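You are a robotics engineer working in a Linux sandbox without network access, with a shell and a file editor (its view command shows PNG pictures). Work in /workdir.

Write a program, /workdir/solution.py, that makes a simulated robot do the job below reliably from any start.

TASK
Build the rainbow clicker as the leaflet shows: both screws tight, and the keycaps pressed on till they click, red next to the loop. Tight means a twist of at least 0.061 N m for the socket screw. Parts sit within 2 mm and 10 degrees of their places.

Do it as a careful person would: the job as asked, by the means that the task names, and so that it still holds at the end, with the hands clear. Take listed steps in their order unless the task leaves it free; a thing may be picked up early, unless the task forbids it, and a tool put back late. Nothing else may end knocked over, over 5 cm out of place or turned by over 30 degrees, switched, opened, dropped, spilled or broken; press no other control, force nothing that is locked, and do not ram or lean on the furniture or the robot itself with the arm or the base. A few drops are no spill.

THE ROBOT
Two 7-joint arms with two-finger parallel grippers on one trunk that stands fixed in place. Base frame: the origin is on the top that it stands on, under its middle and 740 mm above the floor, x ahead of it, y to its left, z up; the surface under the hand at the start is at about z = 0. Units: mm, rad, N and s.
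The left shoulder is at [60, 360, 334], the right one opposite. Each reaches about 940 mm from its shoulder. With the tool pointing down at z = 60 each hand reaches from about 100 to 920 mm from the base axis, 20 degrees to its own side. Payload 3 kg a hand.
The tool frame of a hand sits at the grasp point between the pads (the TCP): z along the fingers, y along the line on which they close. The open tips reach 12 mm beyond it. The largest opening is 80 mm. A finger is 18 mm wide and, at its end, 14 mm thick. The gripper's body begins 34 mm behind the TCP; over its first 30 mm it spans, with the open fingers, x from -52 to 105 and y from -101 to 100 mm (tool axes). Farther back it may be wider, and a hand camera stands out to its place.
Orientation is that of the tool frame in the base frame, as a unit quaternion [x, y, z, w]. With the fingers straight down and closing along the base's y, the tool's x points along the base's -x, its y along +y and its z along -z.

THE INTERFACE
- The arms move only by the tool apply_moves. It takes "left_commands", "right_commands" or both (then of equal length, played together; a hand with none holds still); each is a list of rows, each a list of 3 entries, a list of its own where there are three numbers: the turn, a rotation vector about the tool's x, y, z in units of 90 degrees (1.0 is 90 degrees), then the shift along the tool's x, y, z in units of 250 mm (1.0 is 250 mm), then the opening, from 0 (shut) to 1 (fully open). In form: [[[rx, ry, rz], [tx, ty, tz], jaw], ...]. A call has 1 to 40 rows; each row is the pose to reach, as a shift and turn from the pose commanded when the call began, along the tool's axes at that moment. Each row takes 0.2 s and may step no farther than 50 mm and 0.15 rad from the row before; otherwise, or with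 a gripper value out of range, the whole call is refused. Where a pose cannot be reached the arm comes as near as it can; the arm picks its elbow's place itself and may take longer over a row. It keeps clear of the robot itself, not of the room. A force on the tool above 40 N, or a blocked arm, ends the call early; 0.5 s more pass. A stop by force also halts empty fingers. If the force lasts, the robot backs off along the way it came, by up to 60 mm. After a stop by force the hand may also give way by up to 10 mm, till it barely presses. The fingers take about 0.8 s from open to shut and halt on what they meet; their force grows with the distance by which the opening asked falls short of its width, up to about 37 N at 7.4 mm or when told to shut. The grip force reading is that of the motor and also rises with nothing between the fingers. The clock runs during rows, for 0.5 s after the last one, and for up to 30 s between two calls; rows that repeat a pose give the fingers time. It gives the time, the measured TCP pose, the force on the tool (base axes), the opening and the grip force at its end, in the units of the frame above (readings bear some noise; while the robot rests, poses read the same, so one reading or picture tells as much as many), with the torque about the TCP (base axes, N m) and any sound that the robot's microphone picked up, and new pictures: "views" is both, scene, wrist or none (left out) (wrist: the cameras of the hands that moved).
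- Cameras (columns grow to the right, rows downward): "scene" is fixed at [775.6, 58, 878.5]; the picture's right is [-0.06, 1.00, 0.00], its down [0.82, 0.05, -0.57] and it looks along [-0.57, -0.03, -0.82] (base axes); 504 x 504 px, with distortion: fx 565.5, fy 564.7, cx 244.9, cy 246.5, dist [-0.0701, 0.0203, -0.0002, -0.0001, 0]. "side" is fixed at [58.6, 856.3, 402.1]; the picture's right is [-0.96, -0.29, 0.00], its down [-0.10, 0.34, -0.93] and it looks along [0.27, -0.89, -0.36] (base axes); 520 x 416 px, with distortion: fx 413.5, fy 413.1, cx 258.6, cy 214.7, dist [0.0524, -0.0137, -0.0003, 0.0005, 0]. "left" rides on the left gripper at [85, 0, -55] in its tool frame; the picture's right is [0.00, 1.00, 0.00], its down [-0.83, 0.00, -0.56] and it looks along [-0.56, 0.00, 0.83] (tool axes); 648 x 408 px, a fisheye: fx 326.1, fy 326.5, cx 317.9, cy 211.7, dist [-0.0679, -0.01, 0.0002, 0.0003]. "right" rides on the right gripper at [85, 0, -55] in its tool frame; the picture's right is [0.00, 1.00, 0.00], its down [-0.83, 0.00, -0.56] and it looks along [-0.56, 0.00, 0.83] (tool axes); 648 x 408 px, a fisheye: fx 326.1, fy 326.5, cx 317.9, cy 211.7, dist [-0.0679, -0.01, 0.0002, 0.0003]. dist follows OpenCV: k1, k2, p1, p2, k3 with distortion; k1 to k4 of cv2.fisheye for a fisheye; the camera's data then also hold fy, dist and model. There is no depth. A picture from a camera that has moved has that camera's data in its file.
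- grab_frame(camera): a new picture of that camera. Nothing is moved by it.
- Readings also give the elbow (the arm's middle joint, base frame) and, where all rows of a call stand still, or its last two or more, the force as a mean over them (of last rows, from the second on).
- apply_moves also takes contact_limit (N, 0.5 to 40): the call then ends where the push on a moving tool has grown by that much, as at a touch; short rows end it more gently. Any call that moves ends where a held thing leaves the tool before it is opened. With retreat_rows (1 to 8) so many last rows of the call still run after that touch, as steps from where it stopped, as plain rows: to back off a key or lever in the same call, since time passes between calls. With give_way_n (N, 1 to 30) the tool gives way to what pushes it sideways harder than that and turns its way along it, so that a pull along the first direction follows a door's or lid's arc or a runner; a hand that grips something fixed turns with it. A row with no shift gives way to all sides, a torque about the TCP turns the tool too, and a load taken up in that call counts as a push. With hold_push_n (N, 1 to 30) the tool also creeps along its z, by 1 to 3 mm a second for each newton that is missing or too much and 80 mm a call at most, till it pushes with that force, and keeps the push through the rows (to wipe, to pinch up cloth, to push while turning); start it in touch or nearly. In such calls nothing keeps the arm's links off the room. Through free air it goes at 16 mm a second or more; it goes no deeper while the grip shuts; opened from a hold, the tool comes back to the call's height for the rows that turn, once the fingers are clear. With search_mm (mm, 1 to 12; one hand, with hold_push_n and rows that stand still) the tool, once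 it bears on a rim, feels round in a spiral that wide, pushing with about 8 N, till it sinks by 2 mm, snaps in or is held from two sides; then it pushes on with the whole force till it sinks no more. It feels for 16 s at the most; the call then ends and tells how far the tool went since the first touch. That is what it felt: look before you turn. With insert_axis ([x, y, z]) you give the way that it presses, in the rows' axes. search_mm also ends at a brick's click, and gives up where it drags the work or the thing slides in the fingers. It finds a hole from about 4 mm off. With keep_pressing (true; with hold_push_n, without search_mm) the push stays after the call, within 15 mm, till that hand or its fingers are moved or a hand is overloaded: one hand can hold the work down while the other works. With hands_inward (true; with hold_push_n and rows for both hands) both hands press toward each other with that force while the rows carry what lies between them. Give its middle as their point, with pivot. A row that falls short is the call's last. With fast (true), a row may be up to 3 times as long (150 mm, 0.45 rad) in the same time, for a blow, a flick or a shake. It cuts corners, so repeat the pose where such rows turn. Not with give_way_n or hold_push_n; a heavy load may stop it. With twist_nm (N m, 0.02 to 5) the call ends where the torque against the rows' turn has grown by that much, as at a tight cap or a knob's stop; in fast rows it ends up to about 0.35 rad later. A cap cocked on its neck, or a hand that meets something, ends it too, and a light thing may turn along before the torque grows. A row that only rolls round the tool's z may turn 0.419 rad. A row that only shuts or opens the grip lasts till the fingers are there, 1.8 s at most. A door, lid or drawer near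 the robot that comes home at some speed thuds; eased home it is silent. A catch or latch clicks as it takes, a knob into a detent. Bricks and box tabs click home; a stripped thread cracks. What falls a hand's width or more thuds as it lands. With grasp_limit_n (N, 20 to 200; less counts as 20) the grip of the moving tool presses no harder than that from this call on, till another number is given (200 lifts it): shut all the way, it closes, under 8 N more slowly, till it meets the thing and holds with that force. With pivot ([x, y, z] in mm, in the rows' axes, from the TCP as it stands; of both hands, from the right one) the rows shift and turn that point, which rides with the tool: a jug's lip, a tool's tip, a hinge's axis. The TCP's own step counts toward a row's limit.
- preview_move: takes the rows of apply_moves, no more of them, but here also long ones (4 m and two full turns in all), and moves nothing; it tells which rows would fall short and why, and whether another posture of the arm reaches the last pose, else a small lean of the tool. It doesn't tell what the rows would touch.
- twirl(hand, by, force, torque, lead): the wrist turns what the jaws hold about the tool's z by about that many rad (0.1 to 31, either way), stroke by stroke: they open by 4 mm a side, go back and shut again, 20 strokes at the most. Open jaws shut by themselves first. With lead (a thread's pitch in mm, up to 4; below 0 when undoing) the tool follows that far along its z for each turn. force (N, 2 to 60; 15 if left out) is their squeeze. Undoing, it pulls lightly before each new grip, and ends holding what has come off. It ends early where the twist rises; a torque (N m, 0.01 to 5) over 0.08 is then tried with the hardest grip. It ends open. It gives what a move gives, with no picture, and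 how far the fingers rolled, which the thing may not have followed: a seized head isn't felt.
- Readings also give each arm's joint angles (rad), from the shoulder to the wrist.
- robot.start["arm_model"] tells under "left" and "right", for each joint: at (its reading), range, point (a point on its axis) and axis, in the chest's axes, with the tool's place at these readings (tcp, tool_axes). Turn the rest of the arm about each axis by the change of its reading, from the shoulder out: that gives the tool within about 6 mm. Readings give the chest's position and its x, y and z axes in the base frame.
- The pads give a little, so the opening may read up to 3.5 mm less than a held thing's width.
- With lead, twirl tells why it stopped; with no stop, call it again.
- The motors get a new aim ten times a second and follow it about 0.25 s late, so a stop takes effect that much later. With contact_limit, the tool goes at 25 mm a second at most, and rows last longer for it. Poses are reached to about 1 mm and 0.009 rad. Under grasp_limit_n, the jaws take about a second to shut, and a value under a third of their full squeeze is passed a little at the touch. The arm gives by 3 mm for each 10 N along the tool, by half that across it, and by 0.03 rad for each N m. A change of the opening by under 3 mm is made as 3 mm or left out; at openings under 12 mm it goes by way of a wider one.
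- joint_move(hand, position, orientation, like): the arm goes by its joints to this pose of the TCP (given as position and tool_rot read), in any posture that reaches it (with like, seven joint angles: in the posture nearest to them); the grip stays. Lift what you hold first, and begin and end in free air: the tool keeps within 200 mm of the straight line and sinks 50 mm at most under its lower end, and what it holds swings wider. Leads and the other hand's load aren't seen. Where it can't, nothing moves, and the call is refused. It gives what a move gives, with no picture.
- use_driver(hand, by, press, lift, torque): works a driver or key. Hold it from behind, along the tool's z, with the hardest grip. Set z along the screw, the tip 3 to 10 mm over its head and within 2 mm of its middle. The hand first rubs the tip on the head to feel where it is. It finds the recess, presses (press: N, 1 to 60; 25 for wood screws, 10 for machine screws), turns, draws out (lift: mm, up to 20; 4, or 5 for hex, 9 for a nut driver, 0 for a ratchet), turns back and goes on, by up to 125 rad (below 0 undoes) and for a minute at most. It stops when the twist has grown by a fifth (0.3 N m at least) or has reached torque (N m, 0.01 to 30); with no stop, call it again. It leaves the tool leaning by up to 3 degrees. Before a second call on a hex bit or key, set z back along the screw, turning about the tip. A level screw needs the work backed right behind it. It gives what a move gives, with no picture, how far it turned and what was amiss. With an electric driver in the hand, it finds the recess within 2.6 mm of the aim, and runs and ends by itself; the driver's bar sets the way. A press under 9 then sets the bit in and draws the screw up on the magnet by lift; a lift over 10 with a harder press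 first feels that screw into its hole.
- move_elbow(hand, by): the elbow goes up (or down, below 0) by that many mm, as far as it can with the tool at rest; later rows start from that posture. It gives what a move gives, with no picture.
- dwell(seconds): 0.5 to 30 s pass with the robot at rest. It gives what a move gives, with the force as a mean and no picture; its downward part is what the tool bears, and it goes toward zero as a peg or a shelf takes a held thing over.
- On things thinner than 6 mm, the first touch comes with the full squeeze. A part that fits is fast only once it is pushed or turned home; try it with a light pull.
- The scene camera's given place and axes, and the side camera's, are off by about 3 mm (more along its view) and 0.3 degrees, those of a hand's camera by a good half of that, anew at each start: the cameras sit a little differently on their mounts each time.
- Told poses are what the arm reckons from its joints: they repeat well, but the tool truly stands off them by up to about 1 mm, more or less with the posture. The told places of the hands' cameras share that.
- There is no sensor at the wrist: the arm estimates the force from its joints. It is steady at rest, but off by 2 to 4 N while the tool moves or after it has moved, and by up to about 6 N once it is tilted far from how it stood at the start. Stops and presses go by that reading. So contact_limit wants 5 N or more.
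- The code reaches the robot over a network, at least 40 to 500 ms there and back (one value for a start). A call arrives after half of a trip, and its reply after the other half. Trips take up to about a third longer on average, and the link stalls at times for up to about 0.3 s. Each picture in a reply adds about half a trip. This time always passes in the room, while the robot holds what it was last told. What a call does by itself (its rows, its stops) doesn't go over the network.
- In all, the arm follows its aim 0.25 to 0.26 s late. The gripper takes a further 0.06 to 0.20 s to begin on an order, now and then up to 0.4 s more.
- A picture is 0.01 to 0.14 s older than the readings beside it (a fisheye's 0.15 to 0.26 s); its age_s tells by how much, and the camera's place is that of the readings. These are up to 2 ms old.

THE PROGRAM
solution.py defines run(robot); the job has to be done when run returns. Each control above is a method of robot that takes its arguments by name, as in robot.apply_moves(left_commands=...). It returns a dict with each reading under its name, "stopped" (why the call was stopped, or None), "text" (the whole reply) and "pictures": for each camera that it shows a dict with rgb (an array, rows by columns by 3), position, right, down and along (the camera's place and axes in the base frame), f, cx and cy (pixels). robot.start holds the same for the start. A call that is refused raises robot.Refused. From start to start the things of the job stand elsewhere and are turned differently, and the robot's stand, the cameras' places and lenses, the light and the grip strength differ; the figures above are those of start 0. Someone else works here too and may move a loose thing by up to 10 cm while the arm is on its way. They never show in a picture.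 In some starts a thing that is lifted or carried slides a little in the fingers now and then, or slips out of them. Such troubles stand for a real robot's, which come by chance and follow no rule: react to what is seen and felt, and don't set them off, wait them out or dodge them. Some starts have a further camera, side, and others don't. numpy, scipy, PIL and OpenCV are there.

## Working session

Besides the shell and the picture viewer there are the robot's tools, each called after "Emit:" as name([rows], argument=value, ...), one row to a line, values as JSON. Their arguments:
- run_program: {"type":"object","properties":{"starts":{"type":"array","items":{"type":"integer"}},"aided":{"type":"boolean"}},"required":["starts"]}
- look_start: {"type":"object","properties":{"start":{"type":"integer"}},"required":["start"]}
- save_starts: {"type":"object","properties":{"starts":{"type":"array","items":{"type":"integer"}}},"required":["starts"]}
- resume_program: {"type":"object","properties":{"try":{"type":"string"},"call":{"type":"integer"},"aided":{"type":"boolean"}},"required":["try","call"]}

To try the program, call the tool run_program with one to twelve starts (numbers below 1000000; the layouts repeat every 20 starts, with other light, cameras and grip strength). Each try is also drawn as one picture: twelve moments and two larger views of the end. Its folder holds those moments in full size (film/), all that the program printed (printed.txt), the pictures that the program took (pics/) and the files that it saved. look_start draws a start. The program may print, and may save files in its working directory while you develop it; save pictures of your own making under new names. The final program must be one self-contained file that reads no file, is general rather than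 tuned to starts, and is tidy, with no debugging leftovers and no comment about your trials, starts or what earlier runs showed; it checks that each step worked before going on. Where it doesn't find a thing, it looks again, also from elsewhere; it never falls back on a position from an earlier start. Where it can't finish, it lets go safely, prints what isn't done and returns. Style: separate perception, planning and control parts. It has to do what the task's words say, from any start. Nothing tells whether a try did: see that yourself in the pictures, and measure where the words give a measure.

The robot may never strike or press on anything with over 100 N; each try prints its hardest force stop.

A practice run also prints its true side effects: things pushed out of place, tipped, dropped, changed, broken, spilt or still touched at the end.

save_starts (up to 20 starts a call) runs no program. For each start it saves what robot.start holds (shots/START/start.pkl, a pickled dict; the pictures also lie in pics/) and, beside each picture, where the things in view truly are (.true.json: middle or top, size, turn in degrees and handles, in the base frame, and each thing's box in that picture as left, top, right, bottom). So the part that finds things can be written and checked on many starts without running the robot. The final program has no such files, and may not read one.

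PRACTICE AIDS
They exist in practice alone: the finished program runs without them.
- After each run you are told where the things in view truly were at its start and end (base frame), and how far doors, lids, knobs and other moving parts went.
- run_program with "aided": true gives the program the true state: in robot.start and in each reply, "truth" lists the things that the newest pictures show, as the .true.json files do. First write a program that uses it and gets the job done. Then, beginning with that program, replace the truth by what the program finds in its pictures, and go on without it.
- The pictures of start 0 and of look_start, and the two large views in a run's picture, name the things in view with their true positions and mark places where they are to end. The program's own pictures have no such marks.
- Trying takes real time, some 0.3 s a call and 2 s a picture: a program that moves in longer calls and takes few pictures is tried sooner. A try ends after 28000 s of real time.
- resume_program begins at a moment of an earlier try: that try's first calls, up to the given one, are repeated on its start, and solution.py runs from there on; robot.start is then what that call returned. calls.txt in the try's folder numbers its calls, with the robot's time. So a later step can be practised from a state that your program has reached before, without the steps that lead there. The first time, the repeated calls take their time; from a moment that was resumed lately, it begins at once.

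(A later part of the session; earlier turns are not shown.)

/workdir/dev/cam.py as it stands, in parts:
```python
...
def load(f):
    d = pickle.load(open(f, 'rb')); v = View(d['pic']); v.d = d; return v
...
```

```bash
cd /workdir && cat src/4_planning.py
```

```text
# ======================================================================================
# Planning: the model of the room
# ======================================================================================

BASE = Pose()
SWITCH_FRAMES = lattice([-155, -200, -245], [10, 65], [0])
SCREW_STANDS = lattice([-155, -205], [130], [0])
LITTER, LOW_AIR, OPEN_AIR, SHOULDER_ROOM = 14.0, 130.0, 300.0, 146.0
SIDE = {"left": 1, "right": -1}
OTHER = {"left": "right", "right": "left"}


class Boxes:
    """Several boxes, laid out for quick distance checks."""

    def __init__(self, boxes):
        self.p, self.R = np.array([b.pose.p for b in boxes]), np.array([b.pose.R for b in boxes])
        self.half, self.margin = np.array([b.half for b in boxes]), np.array([b.margin for b in boxes])

    def distances(self, points):
        local = np.einsum("nmi,mij->nmj", points[:, None] - self.p, self.R)
        return norm(np.maximum(np.abs(local) - self.half, 0), axis=2) - self.margin

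    def gap(self, body, frame, most=20.0):
        """The least room between these boxes and those of a body in a frame; below 0 if they overlap."""
        centres = frame(body.p)
        near = self.distances(centres) - (norm(body.half, axis=1) + body.margin)[:, None] < most
        theirs, mine = np.nonzero(near)
        if not len(mine):
            return most
        pairs = [(centres[theirs], frame.R @ body.R[theirs], body.half[theirs]),
                 (self.p[mine], self.R[mine], self.half[mine])]
        nearest = [centres[theirs]]
        for p, R, half in pairs[::-1] * 2:
            local = np.clip(np.einsum("ni,nij->nj", nearest[-1] - p, R), -half, half)
            nearest.append(p + np.einsum("nij,nj->ni", R, local))
        first, second = (R.transpose(0, 2, 1) for _, R, _ in pairs)
        axes = unit(np.hstack([first, second, (nearest[-1] - nearest[-2])[:, None],
                               cross(first[:, :, None], second[:, None]).reshape(-1, 9, 3)]) + 1e-7)
        apart = np.abs(np.einsum("nki,ni->nk", axes, pairs[0][0] - pairs[1][0]))
        for _, R, half in pairs:
            apart -= (np.abs(axes @ R) * half[:, None]).sum(2)
        return min(most, (apart.max(1) - body.margin[theirs] - self.margin[mine]).min())


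class World:
    """What is known to stand where."""

    def __init__(self, kit, leaflet, cloths):
        self.kit, self.first_kit, self.case, self.parts = kit, kit, kit.shifted(UP * CASE_HEIGHT), []
        self.table = kit.p[2] - MAT_THICKNESS
        self.base_plates = [Box(BASE, (-104, 262 * side, -20), (155, 458 * side, 0)) for side in (-1, 1)]
        stand = (0, -LEAFLET_WIDTH / 2, 0), (150, LEAFLET_WIDTH / 2, LEAFLET_HEIGHT)
        self.cloths, self.sheet, self.scenery = cloths, Box(leaflet, *stand, -4), cloths + [Box(leaflet, *stand, 6)]
        self.robot = [Box(BASE, (-22, -22, -20), (22, 22, 25), 32), Box(BASE, (-120, -25, 40), (68, 25, 107), 6),
                      Box(Pose(UP * 107, leaning(np.pi, 17 * DEG)), (0, 0, 0), (0, 0, 700), 26)]
        for side in (-1, 1):
            self.robot += [Box(BASE, (60, 360 * side, 0), (60, 360 * side, 340), 68),
                           Box(BASE, (-95, 265 * side, 0), (60, 455 * side, 40))]
        self.move_kit(kit)

    def move_kit(self, kit):
        """Puts the mat, with all that is on it, somewhere else."""
        for part in self.parts:
            if self.floors[1].distance(part.pose.p) < 16:
                part.pose = kit @ self.kit.inverse @ part.pose
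        self.kit, self.holder = kit, kit @ Pose(HOLDER_PLACE)
        self.floors = [Box(BASE, (-2000, -2000, -500), (2000, 2000, self.table)), Box(kit, *MAT)]
        self.fixtures = ([Box(kit, at - (11, 11, 0), at + (11, 11, 2.5), 0.5) for at in SWITCH_FRAMES]
                         + [Box(kit, at - (5, 5, 0), at + (5, 5, 9), 1.4) for at in SCREW_STANDS]
                         + [Box(kit, (x - 4, 65, 0), (x + 4, 115, 9), 0.5) for x in (-52, 52)]
                         + [Box(kit, (x - 8, -10, 0), (x + 8, 10, CASE_HEIGHT)) for x in (-112, 112)]
                         + [Box(kit, (-255, -58, -1), (-165, -38, 0)), Box(kit, (-64, -25, 0), (64, 25, 9), 0.5),
                            Box(self.holder, (-11, -11, 0), (11, 11, HOLDER_HEIGHT), 1)])

    def move_case(self, case):
        """Takes note of a new measurement of the case; if that is well off, the mat has slid."""
        if apart(case, self.kit) > 3:
            self.move_kit(case.shifted(-UP * CASE_HEIGHT))
        self.case = case
        for part in self.parts:
            if part.seat:
                part.pose = case @ part.seat

    def make_room(self, place):
        """Draws the boxes round the cloths, which are generous, back from a place where a part is seen to lie."""
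        for box in self.cloths:
            local = box.pose.inverse(place)[:2]
            overlaps = box.half[:2] + 15 - np.abs(local)
            axis = overlaps.argmin()
            cut = np.clip(overlaps[axis], 0, box.half[axis]) / 2 * np.eye(3)[axis]
            box.pose, box.half = box.pose @ Pose(-np.sign(local[axis]) * cut), box.half - cut

    @property
    def drift(self):
        """How far the mat's middle or the screwdriver's holder is from where it first was."""
        points = [np.mean(MAT, 0), HOLDER_PLACE]
        return norm(self.kit(points) - self.first_kit(points), axis=1).max()

    @property
    def surface(self):
        """How far the top of the clicker's body, as built so far, lies above that of the case."""
        return PLATE_SEAT * len(self.seated(TOP_PLATE))

    @property
    def body(self):
        return Box(self.case, (-104, -19, -CASE_HEIGHT), (104, 19, self.surface))

    def loose(self, kind):
        return [part for part in self.parts if part.kind is kind and part.seat is None and part.held is None]

    def seated(self, kind, x=None):
        return [part for part in self.parts if part.kind is kind and part.seat and x in (None, part.seat.p[0])]

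    def neighbours(self, part):
        """The other small loose parts that lie close to a part."""
        return [other for kind in STOCK for other in self.loose(kind)
                if other is not part and norm(other.place - part.place) < 55]

    def beyond_mat(self, points, way):
        """Whether some places lie beyond the mat's far edge by no more than that way."""
        (left, _, bottom), (right, far, _) = MAT
        return Box(self.kit, (left - 10, far, bottom), (right + 10, far + way, 30)).distance(points) < 1

    def floor(self, points):
        """The height of the table, the mat, the clicker or the loose top plate at some places."""
        height = np.full(np.shape(points)[:-1], self.table)
        plates = [TOP_PLATE.boxes(plate.pose)[0] for plate in self.loose(TOP_PLATE) if plate.measured]
        for box in [*self.floors[1:], self.body, *plates]:
            over = (np.abs(box.pose.inverse(points))[..., :2] < box.half[:2]).all(-1)
            height = np.where(over, np.maximum(height, box.pose.p[2] + box.half[2]), height)
        return height

    def blinds(self, kind, paint, tight=False):
        """Boxes round the known things that could be taken for a part by this paint; if tight, none round the cloths."""
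        boxes = self.robot + ([self.sheet] if tight else self.scenery)
        if paint not in PAINTS:
            boxes += self.fixtures + ([] if self.surface else [self.body])
        alike = next((group for group in LOOKALIKES if paint in group), [paint])
        for part in self.parts:
            if part.held or (part.kind is TOP_PLATE and (tight or part.seat)):
                continue
            if part.seat or (part.kind is not kind and (part.kind.width > kind.width or kind is DRIVER)):
                solids = zip(part.kind.boxes(part.pose, 1 if part.measured else 3), part.kind.shape.solids)
                boxes += [box for box, (own, _) in solids if own in alike or paint not in PAINTS]
        return boxes

    def swallows(self, kind, pose):
        corners = pose(kind.middle + 0.85 * (kind.corners - kind.middle))
        return (corners[:, 2] < self.floor(corners) - 0.5).any()

    def bears(self, kind, pose, floor):
        """Whether a part can lie in this pose on a floor of that height."""
        return abs(self.floor(pose(kind.middle)) - floor) < 0.1 and not self.swallows(kind, pose)

    def props(self, kind, pose):
        """Whether a part in this pose touches two things that could hold it up."""
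        others = [part for part in self.parts if part.kind is kind and norm(part.place - pose(kind.middle)) < 8]
        body = Boxes(kind.boxes(BASE))
        near = [box for box in self.floors + self.obstacles(others) if box.distance(pose(kind.corners)).min() < 20]
        return sum(Boxes([box]).gap(body, pose) < 1.5 for box in near) >= 2 and not self.swallows(kind, pose)

    def uneven(self, place):
        """Whether there is a step or a fixture near a place that a part could lean on."""
        heights = self.floor(place + ring(16, 0))
        return np.ptp(heights) > 1.5 or any(box.distance(place) < 16 for box in self.fixtures + self.scenery)

    def obstacles(self, but=()):
        """Boxes round all that stands on the table. A screwdriver not seen elsewhere is taken to be at home."""
        boxes = self.scenery + self.robot + self.fixtures + [self.body]
        if not any(part.kind is DRIVER and (part.held or part.measured) for part in [*self.parts, *but]):
            boxes += DRIVER.boxes(self.holder, 4)
        for part in self.parts:
            if part.held is None and part not in but:
                boxes += part.kind.boxes(part.pose, 0.3 if part.seat else 1 if part.measured else 4)
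        return boxes

    def hidden(self, eye, points, boxes=None):
        return np.any([box.hides(eye, points) for box in boxes or self.scenery + self.robot], 0)


# ======================================================================================
# Planning: arms and routes
# ======================================================================================

# The middles of the camera and of the palm's ends and centre.
HAND_POINTS = np.array([(77, 0, -76), (0, -58, -76), (0, 0, -76), (0, 58, -76)])
# Short and long moves of the shoulder and the elbow in all directions.
JOINT_STEPS = np.vstack([size * unit(lattice(*[(-1, 0, 1)] * 4, [0], [0], [0])) for size in (0.12, 0.3, 0.6, 1.0)])


class Chain:
    """The joints of one arm."""

    def __init__(self, model, chest):
        self.zero = np.array(model["at"])
        self.low, self.high = np.array(model["range"]).T
        self.points, self.axes = chest(model["point"]), unit(model["axis"] @ chest.R.T)
        self.tool = chest @ Pose(model["tcp"], turn(turn_vector(np.transpose(model["tool_axes"]))))

    def forward(self, joints):
        """The tool's pose, and a point and the direction of each joint's axis."""
        R, p, points, axes = np.eye(3), np.zeros(3), [], []
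        for point, axis, angle in zip(self.points, self.axes, joints - self.zero):
            points.append(R @ point + p)
            axes.append(R @ axis)
            R = R @ turn(axis * angle)
            p = points[-1] - R @ point
        return Pose(p, R) @ self.tool, np.array(points), np.array(axes)

    def spare(self, joints):
        """How far the joint that is nearest to a limit stands from it."""
        return np.minimum(joints - self.low, self.high - joints).min()

    def height(self, joints):
        """How high the hand is, or the room that the wrist needs below it."""
        tool, points, _ = self.forward(joints)
        return min(tool.p[2], points[4, 2] - 160)

    def fold_gap(self, joints):
        """How far the wrist and the hand are from where the robot stops them short of their own shoulder."""
        tool, points, axes = self.forward(joints)
        wrist = [tool(-240 * UP), points[4] + 57 * axes[5], points[4] - 57 * axes[5]]
        offsets = np.vstack([*wrist, tool(HAND_POINTS)]) - points[1]
        return norm(offsets - np.outer(np.clip(offsets @ axes[1], -83, 83), axes[1]), axis=1).min() - 120

    def strain(self, joints):
        """How awkward a posture is: a twisted or straight wrist, a stretched or folded arm, a joint near its limit."""
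        return (25 * ramp(abs(joints[4]), 0.6, 1.6) + 12 * ramp(abs(joints[5]), 0.4, 0.1) + 4 * abs(joints[2])
                + 30 * ramp(joints[3], 2.1, 0.8) + 40 * ramp(self.fold_gap(joints), 30, 0)
                + np.interp(self.spare(joints), (0.03, 0.12, 0.3), (45, 6, 0)))

    def swivel(self, joints):
        """How far the elbow stands out of the upright plane through the shoulder and the wrist."""
        _, points, _ = self.forward(joints)
        return abs((points[3] - points[0]) @ unit(cross(UP, points[4] - points[0])))

    def solve(self, target, joints, steps=8, easing=0):
        """Joints near the given ones that reach the target, or None.

        In the first `easing` steps the elbow also moves to keep joints off their limits.
        """
        for step in range(steps):
            tool, points, axes = self.forward(joints)
            error = np.r_[(target.p - tool.p) / 300, cv2.Rodrigues(target.R @ tool.R.T)[0][:, 0]]
            if step >= easing and norm(error) < 2e-3:
                return joints
            jacobian = np.vstack([cross(axes, tool.p - points).T / 300, axes.T])
            inverse = jacobian.T @ np.linalg.inv(jacobian @ jacobian.T + 1e-3 * np.eye(6))
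            change = inverse @ error
            if step < easing:
                wish = ramp(joints - self.low, 0.5, 0) - ramp(self.high - joints, 0.5, 0)
                wish[2] -= 0.3 * joints[2]
                change += 0.4 * (wish - inverse @ (jacobian @ wish))
            joints = np.clip(joints + change / max(1, norm(change) / 0.6), self.low - 0.04, self.high + 0.04)
        return None

    def follow(self, poses, joints):
        """The joints along a run of close poses, or None if one of them comes to a limit."""
        track, least = [], min(0.03, self.spare(joints) - 0.02)
        for pose in poses:
            reached = self.solve(pose, joints)
            if reached is None or self.spare(reached) < least or np.abs(reached - joints).max() > 0.6:
                return None
            track.append(joints := reached)
        return track

    def postures(self, target):
        """Ways to reach a pose: with the wrist behind the hand and, near the shoulder, beyond it."""
        out = target([0, 0, -207]) - self.points[0]
        if norm(out) > 805:
            return
        aim = np.arctan2(out[1], out[0]) * np.sign(self.axes[0, 2])
        wrists = [(0.0, 0.6)] + ([(2.5, -0.3), (-2.5, -0.3), (1.4, 0.3), (-1.4, 0.3)] if norm(out[:2]) < 320 else [])
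        for roll, bend in wrists:
            seed = np.array([aim, 0.2, 0.0, 2.5, roll, bend, -0.8])
            tool, _, axes = self.forward(seed)
            spin = turn_vector(target.R @ tool.R.T @ turn(swing(target.R[:, 2], tool.R[:, 2])))
            seed[6] += spin @ target.R[:, 2] * (axes[6] @ tool.R[:, 2])
            joints = self.solve(target, seed, steps=24, easing=16)
            if joints is not None and self.spare(joints) > 0.04:
                yield joints

    def balls(self, joints):
        """Centres and radii of balls that cover the arm from the hand to the shoulder."""
        tool, points, _ = self.forward(joints)
        centres = np.vstack([tool([[0, 0, -135], [0, 0, -205]]), np.linspace(points[4], points[3], 6),
                             np.linspace(points[2], points[1], 4)])
        return centres, np.r_[55, 60, 65, [75] * 9]


@lru_cache(maxsize=None)
def hand_body(opening, kind=None, held=None):
    """The boxes of a hand, and of the part that it holds, in the tool's frame."""
    camera = Pose(CAMERA_PLACE, turn([0, -34 * DEG, 0]))
    return Boxes(finger_boxes(BASE, opening) + (kind.boxes(held) if kind else []) + [
        palm_box(BASE), Box(BASE, (-32, -101, -110), (32, 101, -60), 1),
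        Box(BASE, (-52, -25, -79), (-27, 25, -45), 0.5), Box(BASE, (20, -12, -100), (88, 12, -68), 1),
        Box(camera, (-8, -14, -25), (19.5, 14, -3), 1)])


@lru_cache(maxsize=None)
def hand_outline(opening):
    """The outermost points of the fingers, the camera, the palm and the block behind it."""
    return np.vstack([box.points() for box in finger_boxes(BASE, opening)] + [
        lattice([109], [-12, 0, 12], [-69]), lattice([96], [-12, 0, 12], [-50]),
        lattice([-11, 11], [-100, 100], [-38, -104]), lattice([-22, 22], np.linspace(-93, 93, 9), [-48, -104]),
        lattice([-52], [-18, 18], [-45, -100, -151])])


def from_base(points):
    """The level way from the axis of the nearer arm's base to some points."""
    return (points - np.where(points[..., 1:2] > 0, [65.7, 353.6, 0], [65.7, -353.6, 0])) * [1, 1, 0]


def base_gap(tool, opening=24):
    """How far a hand is from where the robot stops it short of an arm's base."""
    points = tool(hand_outline(round(opening)))
    radii = np.interp(points[:, 2], (22, 33, 146, 160, 200), (83, 97, 97, 88, 78))
    return (norm(from_base(points), axis=1) - radii).min()


def between(start, end, long_way=False, reach=45.0, twist=0.14):
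    """Close poses from one tool pose up to another. The long way turns round the other way."""
    leans = [swing(-UP, pose.R[:, 2]) for pose in (start, end)]
    first, last = (turn(-lean) @ pose.R for lean, pose in zip(leans, (start, end)))
    yaw = Pose(R=last @ first.T).yaw
    yaw -= long_way * np.copysign(2 * np.pi, yaw)
    count = int(max(norm(end.p - start.p) / reach, (abs(yaw) + norm(leans[1] - leans[0])) / twist)) + 1
    return [Pose(start.p + (end.p - start.p) * share,
                 turn(leans[0] + (leans[1] - leans[0]) * share) @ turn(UP * yaw * share) @ first)
            for share in np.arange(1, count + 1) / count]


def raised(pose, height):
    return pose.shifted(UP * max(0.0, height - pose.p[2]))


def inward(pose, way):
    """A pose moved toward the middle of the table, by that much at most."""
    shift = ([400, 0, 0] - pose.p) * [1, 1, 0]
    return pose.shifted(shift * min(1, way / (norm(shift) + 1e-9)))


def parking(hand):
    return Pose([380, 540 * SIDE[hand], 430], tool_axes(0))


@dataclass(eq=False)
class Option:
    """One way to do something: a hand goes to the first of the poses, then on through the others."""
    cost: float
    hand: str
    poses: list
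    opening: float = None


@dataclass(eq=False)
class Route:
    """Legs of close poses, then postures that the arm goes to by its joints."""
    legs: list
    postures: tuple = ()


class Planner:
    """Finds ways for one arm through the world while the other is parked."""

    def __init__(self, chains, world):
        self.chains, self.world = chains, world
        self.parked, self.usual = {}, {hand: next(chain.postures(parking(hand))) for hand, chain in chains.items()}
        for hand, chain in chains.items():
            centres, radii = chain.balls(self.usual[hand])
            self.parked[hand] = [Box(BASE, c, c, r) for c, r in zip(centres, [*radii[:-1], SHOULDER_ROOM])]
            self.parked[hand] += [Box(BASE, centres[-1], centres[-1] - UP * 180, 84),
                                  Box(parking(hand), (-52, -101, -110), (113, 101, 12), 10)]

    def room(self, hand, but=(), litter=0.0):
        """What is in a hand's way, with the floors raised by the height of `litter` that nobody has seen."""
        floors = [box.moved(Pose(UP * litter)) for box in self.world.floors]
        return Boxes(floors + self.world.obstacles(but) + self.parked[OTHER[hand]])

    def track(self, hand, poses, joints, room, leeway=0.0):
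        """The joints along a run of close poses, if the arm's links get through it freely."""
        track = min(map(base_gap, poses)) > min(0, base_gap(poses[0])) - 1 and self.chains[hand].follow(poses, joints)
        if track and all(self.link_gap(hand, step, room) >= leeway for step in track):
            return track
        return None

    def link_gap(self, hand, joints, room):
        centres, radii = self.chains[hand].balls(joints)
        return min(self.chains[hand].fold_gap(joints), *(room.distances(centres[:7]).min(1) - radii[:7]))

    @staticmethod
    def clears(poses, ends, body, room):
        """Whether a hand keeps its distance along some poses. Near the ends, as much as it has there will do."""
        ends = [(end.p, room.gap(body, end) - 0.5) for end in ends]
        return all(room.gap(body, pose, 10) >= min(10, *(gap + 0.1 * norm(pose.p - end) for end, gap in ends))
                   for pose in poses)

    @staticmethod
    def onward(poses):
        return [poses[0]] + [p for a, b in zip(poses, poses[1:]) for p in between(a, b, twist=0.3)]

    def postures(self, hand, poses):
        """The postures from which an arm can go through the poses."""
        if min(map(base_gap, poses)) < 1.5:
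            return
        room = self.room(hand)
        for joints in self.chains[hand].postures(poses[0]):
            if self.track(hand, self.onward(poses), joints, room) is not None:
                yield joints

    def detours(self, hand, start, goal):
        """Corners of ways from the start to the goal, lowest first."""
        yield []
        lowest = max(start.p[2], goal.p[2])
        heights = [lowest + 1] + [h for h in (100, 160, 240, 340, 430) if h > lowest + 20]
        for height in heights:
            yield [raised(start, height), raised(goal, height)]
        for height in [h for h in heights if h > 150]:
            ends = [raised(inward(pose, 100), height) for pose in (start, goal)]
            yield ends
            for axes in (goal.R, start.R, tool_axes(0)):
                yield [ends[0], Pose([400, 100 * SIDE[hand], height], axes), ends[1]]

    def trace(self, hand, stops, joints, body, room, long_way=False, posture=None):
        """The legs between some stops and the joints at the last, if the arm gets there freely and near a posture."""
        spans = [(a, b, long_way and index == max(0, len(stops) - 3))
                 for index, (a, b) in enumerate(zip(stops, stops[1:]))]
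        path = stops[:1] + [pose for span in spans for pose in between(*span, twist=0.3)]
        track = self.track(hand, path, joints, room, min(0, self.link_gap(hand, joints, room)) - 3)
        if not track or (posture is not None and np.abs(track[-1] - posture)[3:].max() > 1.1):
            return None
        poses = (pose for span in spans for pose in between(*span, reach=15))
        if not self.clears(poses, (stops[0], stops[-1]), body, room):
            return None
        return [between(*span) for span in spans], track[-1]

    def passable(self, hand, postures, body, room):
        """Whether an arm gets freely from each of some postures to the next by its joints."""
        steps = np.vstack([np.linspace(a, b, int(np.abs(b - a)[:6].max() / 0.06) + 8)
                           for a, b in zip(postures, postures[1:])])
        leeway = min(0, self.link_gap(hand, steps[0], room)) - 3
        poses = (self.chains[hand].forward(step)[0] for step in steps)
        return (self.clears(poses, [next(poses)], body, room)
                and all(self.link_gap(hand, step, room) > leeway for step in steps[::-2]))

    def routes(self, option, posture, start, joints, body):
        """Free routes to an option's first pose, from which the arm can go on through the others."""
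        hand, goal = option.hand, option.poses[0]
        room = self.room(hand, litter=LITTER)
        for corners, long_way in itertools.product(self.detours(hand, start, goal), (False, True)):
            way = self.trace(hand, [start, *corners, goal], joints, body, room, long_way, posture)
            if way and self.track(hand, self.onward(option.poses), way[1], self.room(hand), -3):
                yield Route(way[0])

    def unfolding(self, hand, joints, body, room, height):
        """Postures from a given one on that gain height and room, up to one with the hand at a height; or None."""
        chain, postures = self.chains[hand], [joints]

        def gain(posture):
            return (min(chain.height(posture), height) + 2 * min(chain.fold_gap(posture), 60)
                    - 20 * norm(posture - postures[-1]))

        least = min(0.01, chain.spare(joints))
        while chain.height(last := postures[-1]) < height - 30:
            steps = sorted((step for step in last + JOINT_STEPS if chain.spare(step) >= least), key=gain)[:-60:-1]
            postures.append(next((step for step in steps if self.passable(hand, [last, step], body, room)), None))
            if postures[-1] is None or len(postures) > 5:
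                return None
        return postures

    def ascents(self, hand, pose, joints, body, room, air):
        """Routes up to a height. Where a straight lift falls short, the arm unfolds for the rest."""
        tops = [raised(inward(pose, way), air) for way in (0, 160)]
        lifts = [pose.shifted(UP * rise) for rise in (100, 60, 25)] + [pose @ Pose(-UP * 80), pose]
        for corner in tops + lifts:
            way = self.trace(hand, [pose, corner], joints, body, room)
            for height in (air, 1.4 * air) if way else ():
                postures = self.unfolding(hand, way[1], body, room, height)
                if postures:
                    yield Route(way[0], postures)

    def changes(self, option, posture, start, joints, body):
        """Routes that rise into the air and come down in the posture for the option's first pose; with a load, low.

        Near the shoulder the wrist has no room to turn over, so these also lead by way of the parking place.
        """
        hand = option.hand
        room, loaded = self.room(hand, litter=LITTER), any(part.held for part in self.world.parts)
        for air in [LOW_AIR] * loaded + [OPEN_AIR]:
            detours = [[]] + [[self.usual[hand]]] * (air == OPEN_AIR)
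            falls = list(itertools.islice(self.ascents(hand, option.poses[0], posture, body, room, air), 4))
            for rise in self.ascents(hand, start, joints, body, room, air) if falls else ():
                for detour, fall in itertools.product(detours, falls):
                    if self.passable(hand, [rise.postures[-1], *detour, fall.postures[-1]], body, room):
                        yield Route(rise.legs, rise.postures[1:] + detour + fall.postures[::-1])
                        break
```

```bash
cd /workdir && cat src/5_handling.py; awk 'length>120 {print FILENAME": "FNR": "length}' src/*.py; cat build.sh
```

```text
# ======================================================================================
# Planning: looks, grasps and where to put things
# ======================================================================================

RELEASE_TILTS = np.array([0, 15, -15, 30, -29, 44]) * DEG
GRASP_TILTS = np.r_[RELEASE_TILTS, np.array([48, 52, 57, 60]) * DEG]
MAT_GYRATION, MOST_DRIFT = 170.0, 42.0


def stroke_angle(sixths):
    """The turn that takes a screw on by so many sixths of a turn, with the play of the key in its socket."""
    return (60 * sixths + 9) * DEG


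def spins(kind):
    """The turns about its own axis under which a part stays the same."""
    return [Pose(R=leaning(angle)) for angle in np.linspace(0, 2 * np.pi, kind.faces or 18, endpoint=False)]


def closing_lines(part, wanted=None):
    """Directions along which the fingers can close on a part, each with a cost and the point to close on."""
    kind, pose, axis = part.kind, part.pose, part.pose.R[:, 2]
    if kind.faces or (wanted is None and abs(axis[2]) > 0.9):
        across = [(pose @ spin).R[:, 1] for spin in spins(kind)]
    else:
        across = np.outer((1, -1), unit(cross(axis, UP if wanted is None else cross(axis, wanted))))
    return [(0, line, pose(kind.waist)) for line in across] + [(30, sign * axis, part.place) for sign in (1, -1)]


def squeezed(kind, held):
    """A part's pose in the hand once the fingers have centred it and turned it square to them."""
    sideways = np.array([0.0, 1.0, 0.0])
    _, line, point = max(closing_lines(Part(kind, held), sideways), key=lambda entry: entry[1] @ sideways)
    return Pose(point * [1, 0, 1], turn(swing(line, sideways))) @ held.shifted(-point)


def landing(kind, tilt):
    """The cost of letting go of a part at a tilt, with the work that then remains, and the tilt it will rest at."""
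    rest = kind.rests[np.searchsorted(kind.brinks, tilt / DEG)]
    fall, regrasps = abs(tilt / DEG - rest), sum(ramp(tilt / DEG, brink - 11, brink + 3) for brink in kind.brinks)
    return (1 if kind.faces else 0.4) * (fall + 2 * max(fall - 25, 0) + 120 * regrasps), rest


def release_costs(kind, axis):
    """For each tilt of the hand, the cost of letting go of a part whose axis lies so in it."""
    return np.array([landing(kind, np.arccos(np.clip(axis @ (np.sin(tilt), 0, -np.cos(tilt)), -1, 1)))[0]
                     for tilt in RELEASE_TILTS])


def stances(part, skews=(0,)):
    """Tool poses that have a part between the pads, each with the cost of taking it so and laying it down."""
    for cost, line, point in closing_lines(part):
        slope, yaw = np.arcsin(np.clip(line[2], -1, 1)), np.arctan2(-line[0], line[1])
        rolls = np.unique(np.round(np.clip(slope, -0.4, 0.4) * np.array([0, 0.5, 1]), 1))
        for skew, roll, tilt in lattice(skews, rolls, GRASP_TILTS):
            askew = np.hypot(skew, slope - roll)
            if askew < 0.85:
                axes = turn(UP * (yaw + skew)) @ turn([roll, 0, 0]) @ tool_axes(0, tilt)
                on_pad = np.array([-11.5 * tilt, 0, FINGERTIP]) - 10 * np.array([-np.sin(tilt), 0, np.cos(tilt)])
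                tool = Pose(point - axes @ on_pad, axes)
                gripped = squeezed(part.kind, tool.inverse @ part.pose).R[:, 2]
                yield (cost + 60 * askew + 100 * max(0, askew - 0.5) + 6 * abs(tilt) + 150 * max(0, tilt - 45 * DEG)
                       + release_costs(part.kind, gripped).min()), tool


def overhang(part, tool):
    """How far a part's middle, or its waist if that is nearer, lies off the firm middle of the pads."""
    offsets = tool.inverse(part.pose([part.kind.middle, part.kind.waist])) - UP * (FINGERTIP - 9)
    return max(0.0, np.abs(offsets[:, [0, 2]]).max(1).min() - 5.5)


class Handling:
    """Works out the options for seeing, taking and putting down parts."""

    def __init__(self, planner):
        self.planner, self.world = planner, planner.world
        self.failures, self.handicaps = [], dict.fromkeys(HANDS, 0)

    def doubt(self, tool):
        """The extra cost of a tool pose that has been tried before and did not finish its step."""
        return 30 * sum(norm(tool.p - tried.p) < 10 and (tool.R * tried.R).sum() > 2.85 for tried in self.failures)

    def looks(self, point, earlier=(), but=(), tilts=(15, 30, 45, 0, 60, -15)):
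        """Options for seeing a point from close by, and from another side than the earlier views."""
        obstacles = self.world.obstacles(but)
        floors = [box.moved(Pose(UP * LITTER)) for box in self.world.floors]
        room, body = Boxes(floors + self.world.obstacles()), hand_body(80)
        obstacles = [box for box in obstacles if box.distance(point) > 3]
        found = []
        for yaw, tilt, far, aside in lattice(np.arange(0, 360, 30), tilts, [1, 1.4, 2], [0, -45, 45]):
            axes = tool_axes(yaw * DEG, tilt * DEG)
            sight = axes @ np.array([-65, aside, 110]) * far
            pose = Pose(point - sight - axes @ CAMERA_PLACE, axes)
            apart = min([norm(swing(unit(sight), unit(point - view.camera.p))) for view in earlier], default=1)
            slant = norm(swing(unit(sight), -UP))
            cost = 40 * (far - 1) + 90 * ramp(apart, 0.85, 0.2) + 50 * ramp(slant, 0.6, 1.2) + 5 * slant
            if pose.p[0] > -40 and base_gap(pose, 80) > 4 and room.gap(body, pose, 12) >= 12:
                found.append((cost + 60 * ramp(pose.p[0], 60, -30) + self.doubt(pose), pose))
        eyes = np.reshape([pose(CAMERA_PLACE) for _, pose in found], (-1, 3))
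        return [Option(cost + 100 * blind, hand, [pose], 80.0) for hand in HANDS
                for (cost, pose), blind in zip(found, self.world.hidden(point, eyes, obstacles))]

    def overviews(self, hand, yaw, tilt):
        """Options for seeing the case and the top plate together."""
        loads = [(part.kind, part.held) for part in self.world.parts if part.held]
        room, body = self.planner.room(hand, litter=LITTER * len(loads)), hand_body(80, *sum(loads, ()))
        for aside, far, along in lattice([0, -0.3, 0.3], [180, 220, 270], [0, -60, 60]):
            axes = tool_axes(yaw + aside, tilt)
            pose = Pose(self.world.kit([along, 45, 16]) - axes @ (CAMERA_PLACE + far * unit([-1.0, 0, 2])), axes)
            if room.gap(body, pose) > 15:
                yield Option(30 * abs(aside) + 0.2 * far + 0.1 * abs(along), hand, [pose], 80.0)

    def touches(self, point, hands, opening):
        """Options for setting the fingertips down on a point of the clicker."""
        for hand, quarter in itertools.product(hands, range(4)):
            tool = Pose(point + UP * FINGERTIP, tool_axes(self.world.case.yaw + quarter * np.pi / 2))
            yield Option(10 * (quarter % 2), hand, [tool.shifted(UP * 25), tool], opening)

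    @staticmethod
    def hover(part, grasp, opening):
        """The pose from which a hand comes down to a grasp, aslant where an arm's base is in the way; or None."""
        back, top = unit(UP - grasp.R[:, 1] * grasp.R[2, 1]), part.pose(part.kind.corners)[:, 2].max()
        for slant in (0, 15, 30):
            above = grasp.shifted(back * (top + 26 - grasp.p[2]) - slant * grasp.R[:, 2])
            if all(base_gap(pose, opening) > 2 for pose in [grasp, *between(grasp, above, reach=6)]):
                return above
        return None

    def approach(self, part, tool, room, rise=0.0):
        """A way down to a grasp, which may be raised by up to `rise`: cost, poses and opening, or None."""
        across = tool.inverse(part.pose(part.kind.corners))[:, 1]
        span, shut = 2 * np.abs(across).max(), np.ptp(across)
        back = unit(UP - tool.R[:, 1] * tool.R[2, 1])
        least = 0.7 if rise else -0.5
        for play, cost in ((12, 0), (6, 12)):
            if span + play > 80:
                continue
            bodies = [hand_body(round(opening)) for opening in np.linspace(span + play, shut, 3)]
            risen = 0.0
            while risen <= rise:
                grasp = tool.shifted(back * risen)
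                gap = min(room.gap(body, grasp, 4) for body in bodies)
                if gap >= least:
                    above = self.hover(part, grasp, span + play)
                    if above and all(room.gap(bodies[0], pose, 1) > 0.5 for pose in between(grasp, above, reach=6)):
                        return cost + 1.5 * risen + 2 * (4 - gap) + self.doubt(grasp), [above, grasp], span + play
                    break
                risen += np.clip(least + 0.05 - gap, 0.3, 3)
        return None

    def final_grasps(self, part, fees):
        """Options for taking a part in a hold in which it is built in. `fees` has the cost of each hand and hold."""
        room = Boxes(self.world.floors + self.world.obstacles([part]))
        for hold in part.kind.holds:
            tools = [part.pose @ spin @ hold.inverse for spin in spins(part.kind)]
            if not part.kind.faces:
                tools = [min(tools, key=lambda tool: tool.R[2, 2])]
            for cost, *way in filter(None, (self.approach(part, tool, room) for tool in tools)):
                yield from (Option(cost + fees[hand, hold] - min(fees.values()), hand, *way)
                            for hand in HANDS if (hand, hold) in fees)

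    def interim_grasps(self, part):
        """Options for taking a part in order to lay it down where it is easier to get, the likeliest first.

        Where there is little room, the part lies toward the pads' edges, or one finger rakes it in.
        """
        room, size = Boxes(self.world.floors + self.world.obstacles([part])), part.kind.width
        floor, rim = self.world.floor(part.place), max(8.5, 5.5 + size / 4)
        shifts = lattice(rim * np.array([0, -0.4, 0.4, -0.7, 0.7, -1, 1]), [0, -14, 14, -24, 24], [0])
        extras = 300 / size * (shifts[:, 0] / rim) ** 2 + 2 * np.abs(shifts[:, 1])
        skews = np.r_[np.arange(-45, 46, 15) * DEG, wrap(self.world.kit.yaw - part.pose.yaw, np.pi / 2)]
        trials = [(cost + extra, tool.shifted(tool.levelled().R @ shift))
                  for cost, tool in stances(part, skews) for shift, extra in zip(shifts, extras)]
        for cost, tool in sorted(trials, key=lambda trial: trial[0] + self.doubt(trial[1])):
            raked = tool(tool.inverse(part.place) * [1, 0, 1])
            likely = overhang(part, tool) < 0.45 * size and self.world.floor(raked) == floor and base_gap(tool) > 0
            way = likely and self.approach(part, tool, room, rise=11)
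            if not way or overhang(part, way[1][1]) > 0.45 * size:
                continue
            extra, poses, opening = way
            taken = Part(part.kind, None, held=squeezed(part.kind, poses[1].inverse @ part.pose))
            for hand in HANDS:
                if next(self.planner.postures(hand, poses), None) is not None:
                    fee = min(self.least_cost(self.homings(hand, taken, 0)), 250) if part.kind is DRIVER else 0
                    yield Option(100 + cost + extra + 12 * overhang(part, poses[1]) + fee, hand, poses, opening)

    def shoves(self, place):
        """Options for pushing the mat by its near edge, so that a place on it comes away from an arm's base.

        A push beside the middle also turns the mat. Neither it nor the holder may drift far.
        """
        kit, room = self.world.kit, Boxes(self.world.floors + self.world.obstacles())
        levers = np.array([kit.inverse(place)[0], 0, HOLDER_PLACE[0]])
        for along, quarter in itertools.product(range(-180, 181, 20), range(4)):
            gain, *drifts = (MAT_GYRATION ** 2 + along * levers) / (MAT_GYRATION ** 2 + along ** 2)
            way = min(24, (MOST_DRIFT - self.world.drift) / max(drifts))
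            start = kit([along, MAT[0][1] - (20, 14)[quarter % 2], FINGERTIP + 2 - MAT_THICKNESS])
            tool = Pose(start, tool_axes(kit.yaw + quarter * np.pi / 2))
            poses = [tool.shifted(UP * 35), tool, tool.shifted((7 + way) * kit.R[:, 1])]
            if gain * way > 6 and all(room.gap(hand_body(1), pose, 2) > 1.5 for pose in between(*poses[:2], reach=10)):
                yield from (Option(self.doubt(tool) - 40 * gain, hand, poses, 1.0) for hand in HANDS)

    def least_cost(self, options):
        """The cost, with that of the arm's posture, of the best option that can be reached."""
        least = np.inf
        for option in sorted(options, key=lambda option: option.cost):
            if option.cost < least - 5:
                strains = map(self.planner.chains[option.hand].strain, self.planner.postures(option.hand, option.poses))
                least = min(least, option.cost + min(strains, default=np.inf))
        return least

    def fees(self, kind, tasks):
        """What a part's task costs, for each hand and hold that can do it. A slanted hold is less firm."""
        fees = {(hand, hold): self.least_cost(tasks(hand, Part(kind, None, held=hold))) + self.handicaps[hand]
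                + 250 * abs(hold.tilt - kind.holds[0].tilt) for hand in HANDS for hold in kind.holds}
        return {way: fee for way, fee in fees.items() if fee < np.inf}

    def clearings(self, part, count=10):
        """Level free places to lay a part down, each with a cost."""
        places = lattice(np.arange(150, 480, 15), np.arange(-360, 361, 15), [0])
        places[:, 2] = self.world.floor(places)
        radius = norm(part.kind.corners - part.kind.middle, axis=1).max()
        room = Boxes(self.world.obstacles([part])).distances(places + 8 * UP).min(1) - radius
        level = np.ptp(self.world.floor(places[:, None] + ring(min(radius, 40) + 16, 0)), axis=1) < 0.1
        costs = norm((places - [350, 0, 0]) * [0.07, 0.02, 0], axis=1) + 0.4 * np.maximum(0, 45 - room)
        costs += 25 * self.world.beyond_mat(places, 90)
        costs[~level | (room < 10)] = np.inf
        for _ in range(count):
            best = costs.argmin()
            if costs[best] < np.inf:
                yield costs[best], places[best]
                costs[norm(places - places[best], axis=1) < 60] = np.inf

    def releases(self, hand, part, opening, fees):
        """Options for laying a held part down so that a hand can then take it in its final hold."""
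        kind, room = part.kind, self.planner.room(hand)
        body, empty = hand_body(opening + 10, kind, part.held), hand_body(opening + 10)
        costs = release_costs(kind, part.held.R[:, 2]) + 6 * np.abs(RELEASE_TILTS)
        for (cost, place), yaw in itertools.product(self.clearings(part), np.arange(0, 360, 30) * DEG):
            onward = {}
            for index in np.argsort(costs)[:3]:
                axes = tool_axes(yaw, RELEASE_TILTS[index]) @ part.held.R
                pose = kind.standing(kind.posed(place, axes), place[2] + 0.7)
                tool = pose @ part.held.inverse
                drop = max(0.0, 1.0 - room.gap(empty, tool, 1))
                poses = [tool.shifted(UP * (drop + 30)), tool.shifted(UP * drop)]
                if drop < 10 and min(room.gap(body, step, 1) for step in between(*poses, reach=10)) > 0.3:
                    rest = landing(kind, pose.tilt)[1]
                    if rest not in onward:
                        onward[rest] = self.regrasp_cost(kind, pose, rest, place[2], fees)
                    yield Option(cost + costs[index] + 2 * drop + onward[rest] + self.doubt(poses[1]), hand, poses)

    def regrasp_cost(self, kind, pose, rest, floor, fees):
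        """What the next grasp will cost once a part let go in this pose has come to rest at a tilt."""
        heading = np.arctan2(pose.R[1, 2], pose.R[0, 2])
        axes = leaning(heading, rest * DEG)
        if rest % 180 == 0:
            axes = turn(swing(pose.R[:, 2], axes[:, 2])) @ pose.R
        part = Part(kind, kind.standing(kind.posed(pose(kind.middle), axes), floor))
        if rest == kind.rests[0]:
            return min(self.least_cost(self.final_grasps(part, fees)), 200)
        room, tools = Boxes(self.world.floors + self.world.obstacles()), list(stances(part))
        least = min(cost for cost, _ in tools)
        ways = [(cost - least, self.approach(part, tool, room, rise=9)) for cost, tool in tools if cost < least + 35]
        options = [Option(2 * extra, hand, *way[1:]) for extra, way in ways if way for hand in HANDS]
        return min(self.least_cost(options), 200)

    def placings(self, seat, hover, hand, part):
        """Options for bringing a held part to a seat in the case from that high above it."""
        loose = [other for kind in [part.kind, *STOCK] for other in self.world.loose(kind)]
        room, body = self.planner.room(hand, [part, *loose]), hand_body(round(part.kind.width + 8))
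        for spin in spins(part.kind):
            tool = self.world.case @ seat @ spin @ part.held.inverse
            poses = [tool.shifted(UP * hover), tool]
            gap = min(room.gap(body, pose, 3) for pose in between(*poses, reach=8))
            crosswise = abs(tool.R[:, 1] @ self.world.case.R[:, 0]) * (part.kind.faces == 4)
            if gap > -0.6:
                yield Option(25 * crosswise - 3 * gap + self.doubt(tool), hand, poses)

    def homings(self, hand, part, fuss=100):
        """Options for putting the held plate or screwdriver back. It costs `fuss` more if not turned as it was."""
        home, hover = self.world.kit @ Pose(PLATE_REST), 30
        if part.kind is DRIVER:
            home, hover = self.world.holder, HOLDER_HEIGHT + 26
        for option in self.placings(self.world.case.inverse @ home, hover, hand, part):
            option.cost += fuss * (norm(home.twist_to(option.poses[1] @ part.held)[3:]) > 0.1)
            yield option

    def strokes(self, socket, hand, driver):
        """Options for turning a screw: down into its socket, then round clockwise as far as the wrist allows."""
        room, body = self.planner.room(hand, self.world.loose(DRIVER)), hand_body(round(DRIVER.width))
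        tip = self.world.case(socket)
        for yaw, steps in lattice(np.arange(0, 360, 15) * DEG, [4, 3, 2, 1]):
            angles = np.linspace(0, stroke_angle(steps), int(steps) + 1)
            poses = [Pose(tip, leaning(yaw - angle)) @ driver.held.inverse for angle in angles]
            if all(base_gap(pose) > 2 and room.gap(body, pose) > 15 for pose in self.planner.onward(poses)):
                yield Option(130 / steps + self.doubt(poses[0]), hand, [poses[0].shifted(UP * 26)] + poses)


src/1_perception.py: 348: 121
src/4_planning.py: 135: 121
src/6_control.py: 151: 121
#!/bin/bash
# usage: build.sh [extra dev files]
cd /workdir; cat src/*.py "$@" > solution.py; python -m py_compile solution.py && wc -l solution.py
```

```bash
cd /workdir; python - <<'E'
import json,glob
f=sorted(glob.glob('shots/0/pics/*scene*.true.json') or glob.glob('shots/*/pics/*scene*.true.json'))[0]
print(f); d=json.load(open(f)); 
for t in (d if isinstance(d,list) else d.get('things',d)): print(str(t)[:260])
E
```

```text
shots/0/pics/000_scene.true.json
{'name': 'key switch', 'centre': [167.0, 190.0, 7.0], 'size': [16.0, 16.0, 19.0], 'yaw': 40.0, 'tilt': 100, 'foot_top_z': [-3.0, 16.0], 'box': [329, 245, 339, 256]}
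{'name': 'key switch', 'centre': [200.0, 234.0, 17.0], 'size': [16.0, 16.0, 19.0], 'yaw': 102.0, 'tilt': 0, 'foot_top_z': [8.0, 27.0], 'box': [353, 258, 363, 268]}
{'name': 'key switch', 'centre': [284.0, 280.0, 17.0], 'size': [16.0, 16.0, 19.0], 'yaw': -49.0, 'tilt': 0, 'foot_top_z': [8.0, 27.0], 'box': [381, 299, 393, 311]}
{'name': 'key switch', 'centre': [480.0, 0.0, 9.0], 'size': [16.0, 16.0, 19.0], 'yaw': -30.0, 'tilt': 0, 'foot_top_z': [0.0, 19.0], 'box': [211, 400, 225, 413]}
{'name': 'key switch', 'centre': [438.0, 57.0, 17.0], 'size': [16.0, 16.0, 19.0], 'yaw': -90.0, 'tilt': 0, 'foot_top_z': [8.0, 27.0], 'box': [251, 376, 261, 386]}
{'name': 'key switch', 'centre': [205.0, 395.0, 9.0], 'size': [16.0, 16.0, 19.0], 'yaw': 9.0, 'tilt': 0, 'foot_top_z': [0.0, 19.0]}
{'name': 'top plate', 'centre': [362.0, 36.0, 20.0], 'size': [208.0, 38.0, 6.0], 'yaw': -85.0, 'tilt': 0, 'foot_top_z': [17.0, 23.0], 'box': [183, 323, 308, 349]}
{'name': 'keycap', 'centre': [354.0, -165.0, 14.0], 'size': [22.0, 22.0, 13.0], 'yaw': -75.0, 'tilt': 0, 'foot_top_z': [8.0, 21.0], 'box': [120, 319, 135, 335]}
{'name': 'keycap', 'centre': [164.0, -239.0, 6.0], 'size': [22.0, 22.0, 13.0], 'yaw': 135.0, 'tilt': 0, 'foot_top_z': [0.0, 13.0], 'box': [100, 230, 116, 245]}
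{'name': 'keycap', 'centre': [382.0, -122.0, 14.0], 'size': [22.0, 22.0, 13.0], 'yaw': 134.0, 'tilt': 0, 'foot_top_z': [8.0, 21.0], 'box': [142, 334, 160, 352]}
{'name': 'keycap', 'centre': [310.0, -105.0, 14.0], 'size': [22.0, 22.0, 13.0], 'yaw': 29.0, 'tilt': 0, 'foot_top_z': [8.0, 21.0], 'box': [159, 298, 174, 314]}
{'name': 'keycap', 'centre': [358.0, -210.0, 14.0], 'size': [22.0, 22.0, 13.0], 'yaw': -68.0, 'tilt': 0, 'foot_top_z': [8.0, 21.0], 'box': [93, 320, 109, 336]}
{'name': 'keycap', 'centre': [224.0, -198.0, 12.0], 'size': [22.0, 22.0, 13.0], 'yaw': -34.0, 'tilt': 23, 'foot_top_z': [0.0, 23.0], 'box': [114, 257, 131, 270]}
{'name': 'socket screw', 'centre': [378.0, 210.0, 11.0], 'size': [8.0, 8.0, 17.0], 'yaw': -95.0, 'tilt': 80, 'foot_top_z': [4.0, 17.0], 'box': [345, 348, 354, 358]}
{'name': 'socket screw', 'centre': [403.0, 140.0, 11.0], 'size': [8.0, 8.0, 17.0], 'yaw': -94.0, 'tilt': 80, 'foot_top_z': [4.0, 17.0], 'box': [304, 360, 312, 370]}
{'name': 'hex screwdriver', 'centre': [427.0, -194.0, 60.0], 'size': [27.0, 23.0, 105.0], 'yaw': -85.0, 'tilt': 0, 'foot_top_z': [8.0, 113.0], 'box': [82, 333, 104, 362]}
```

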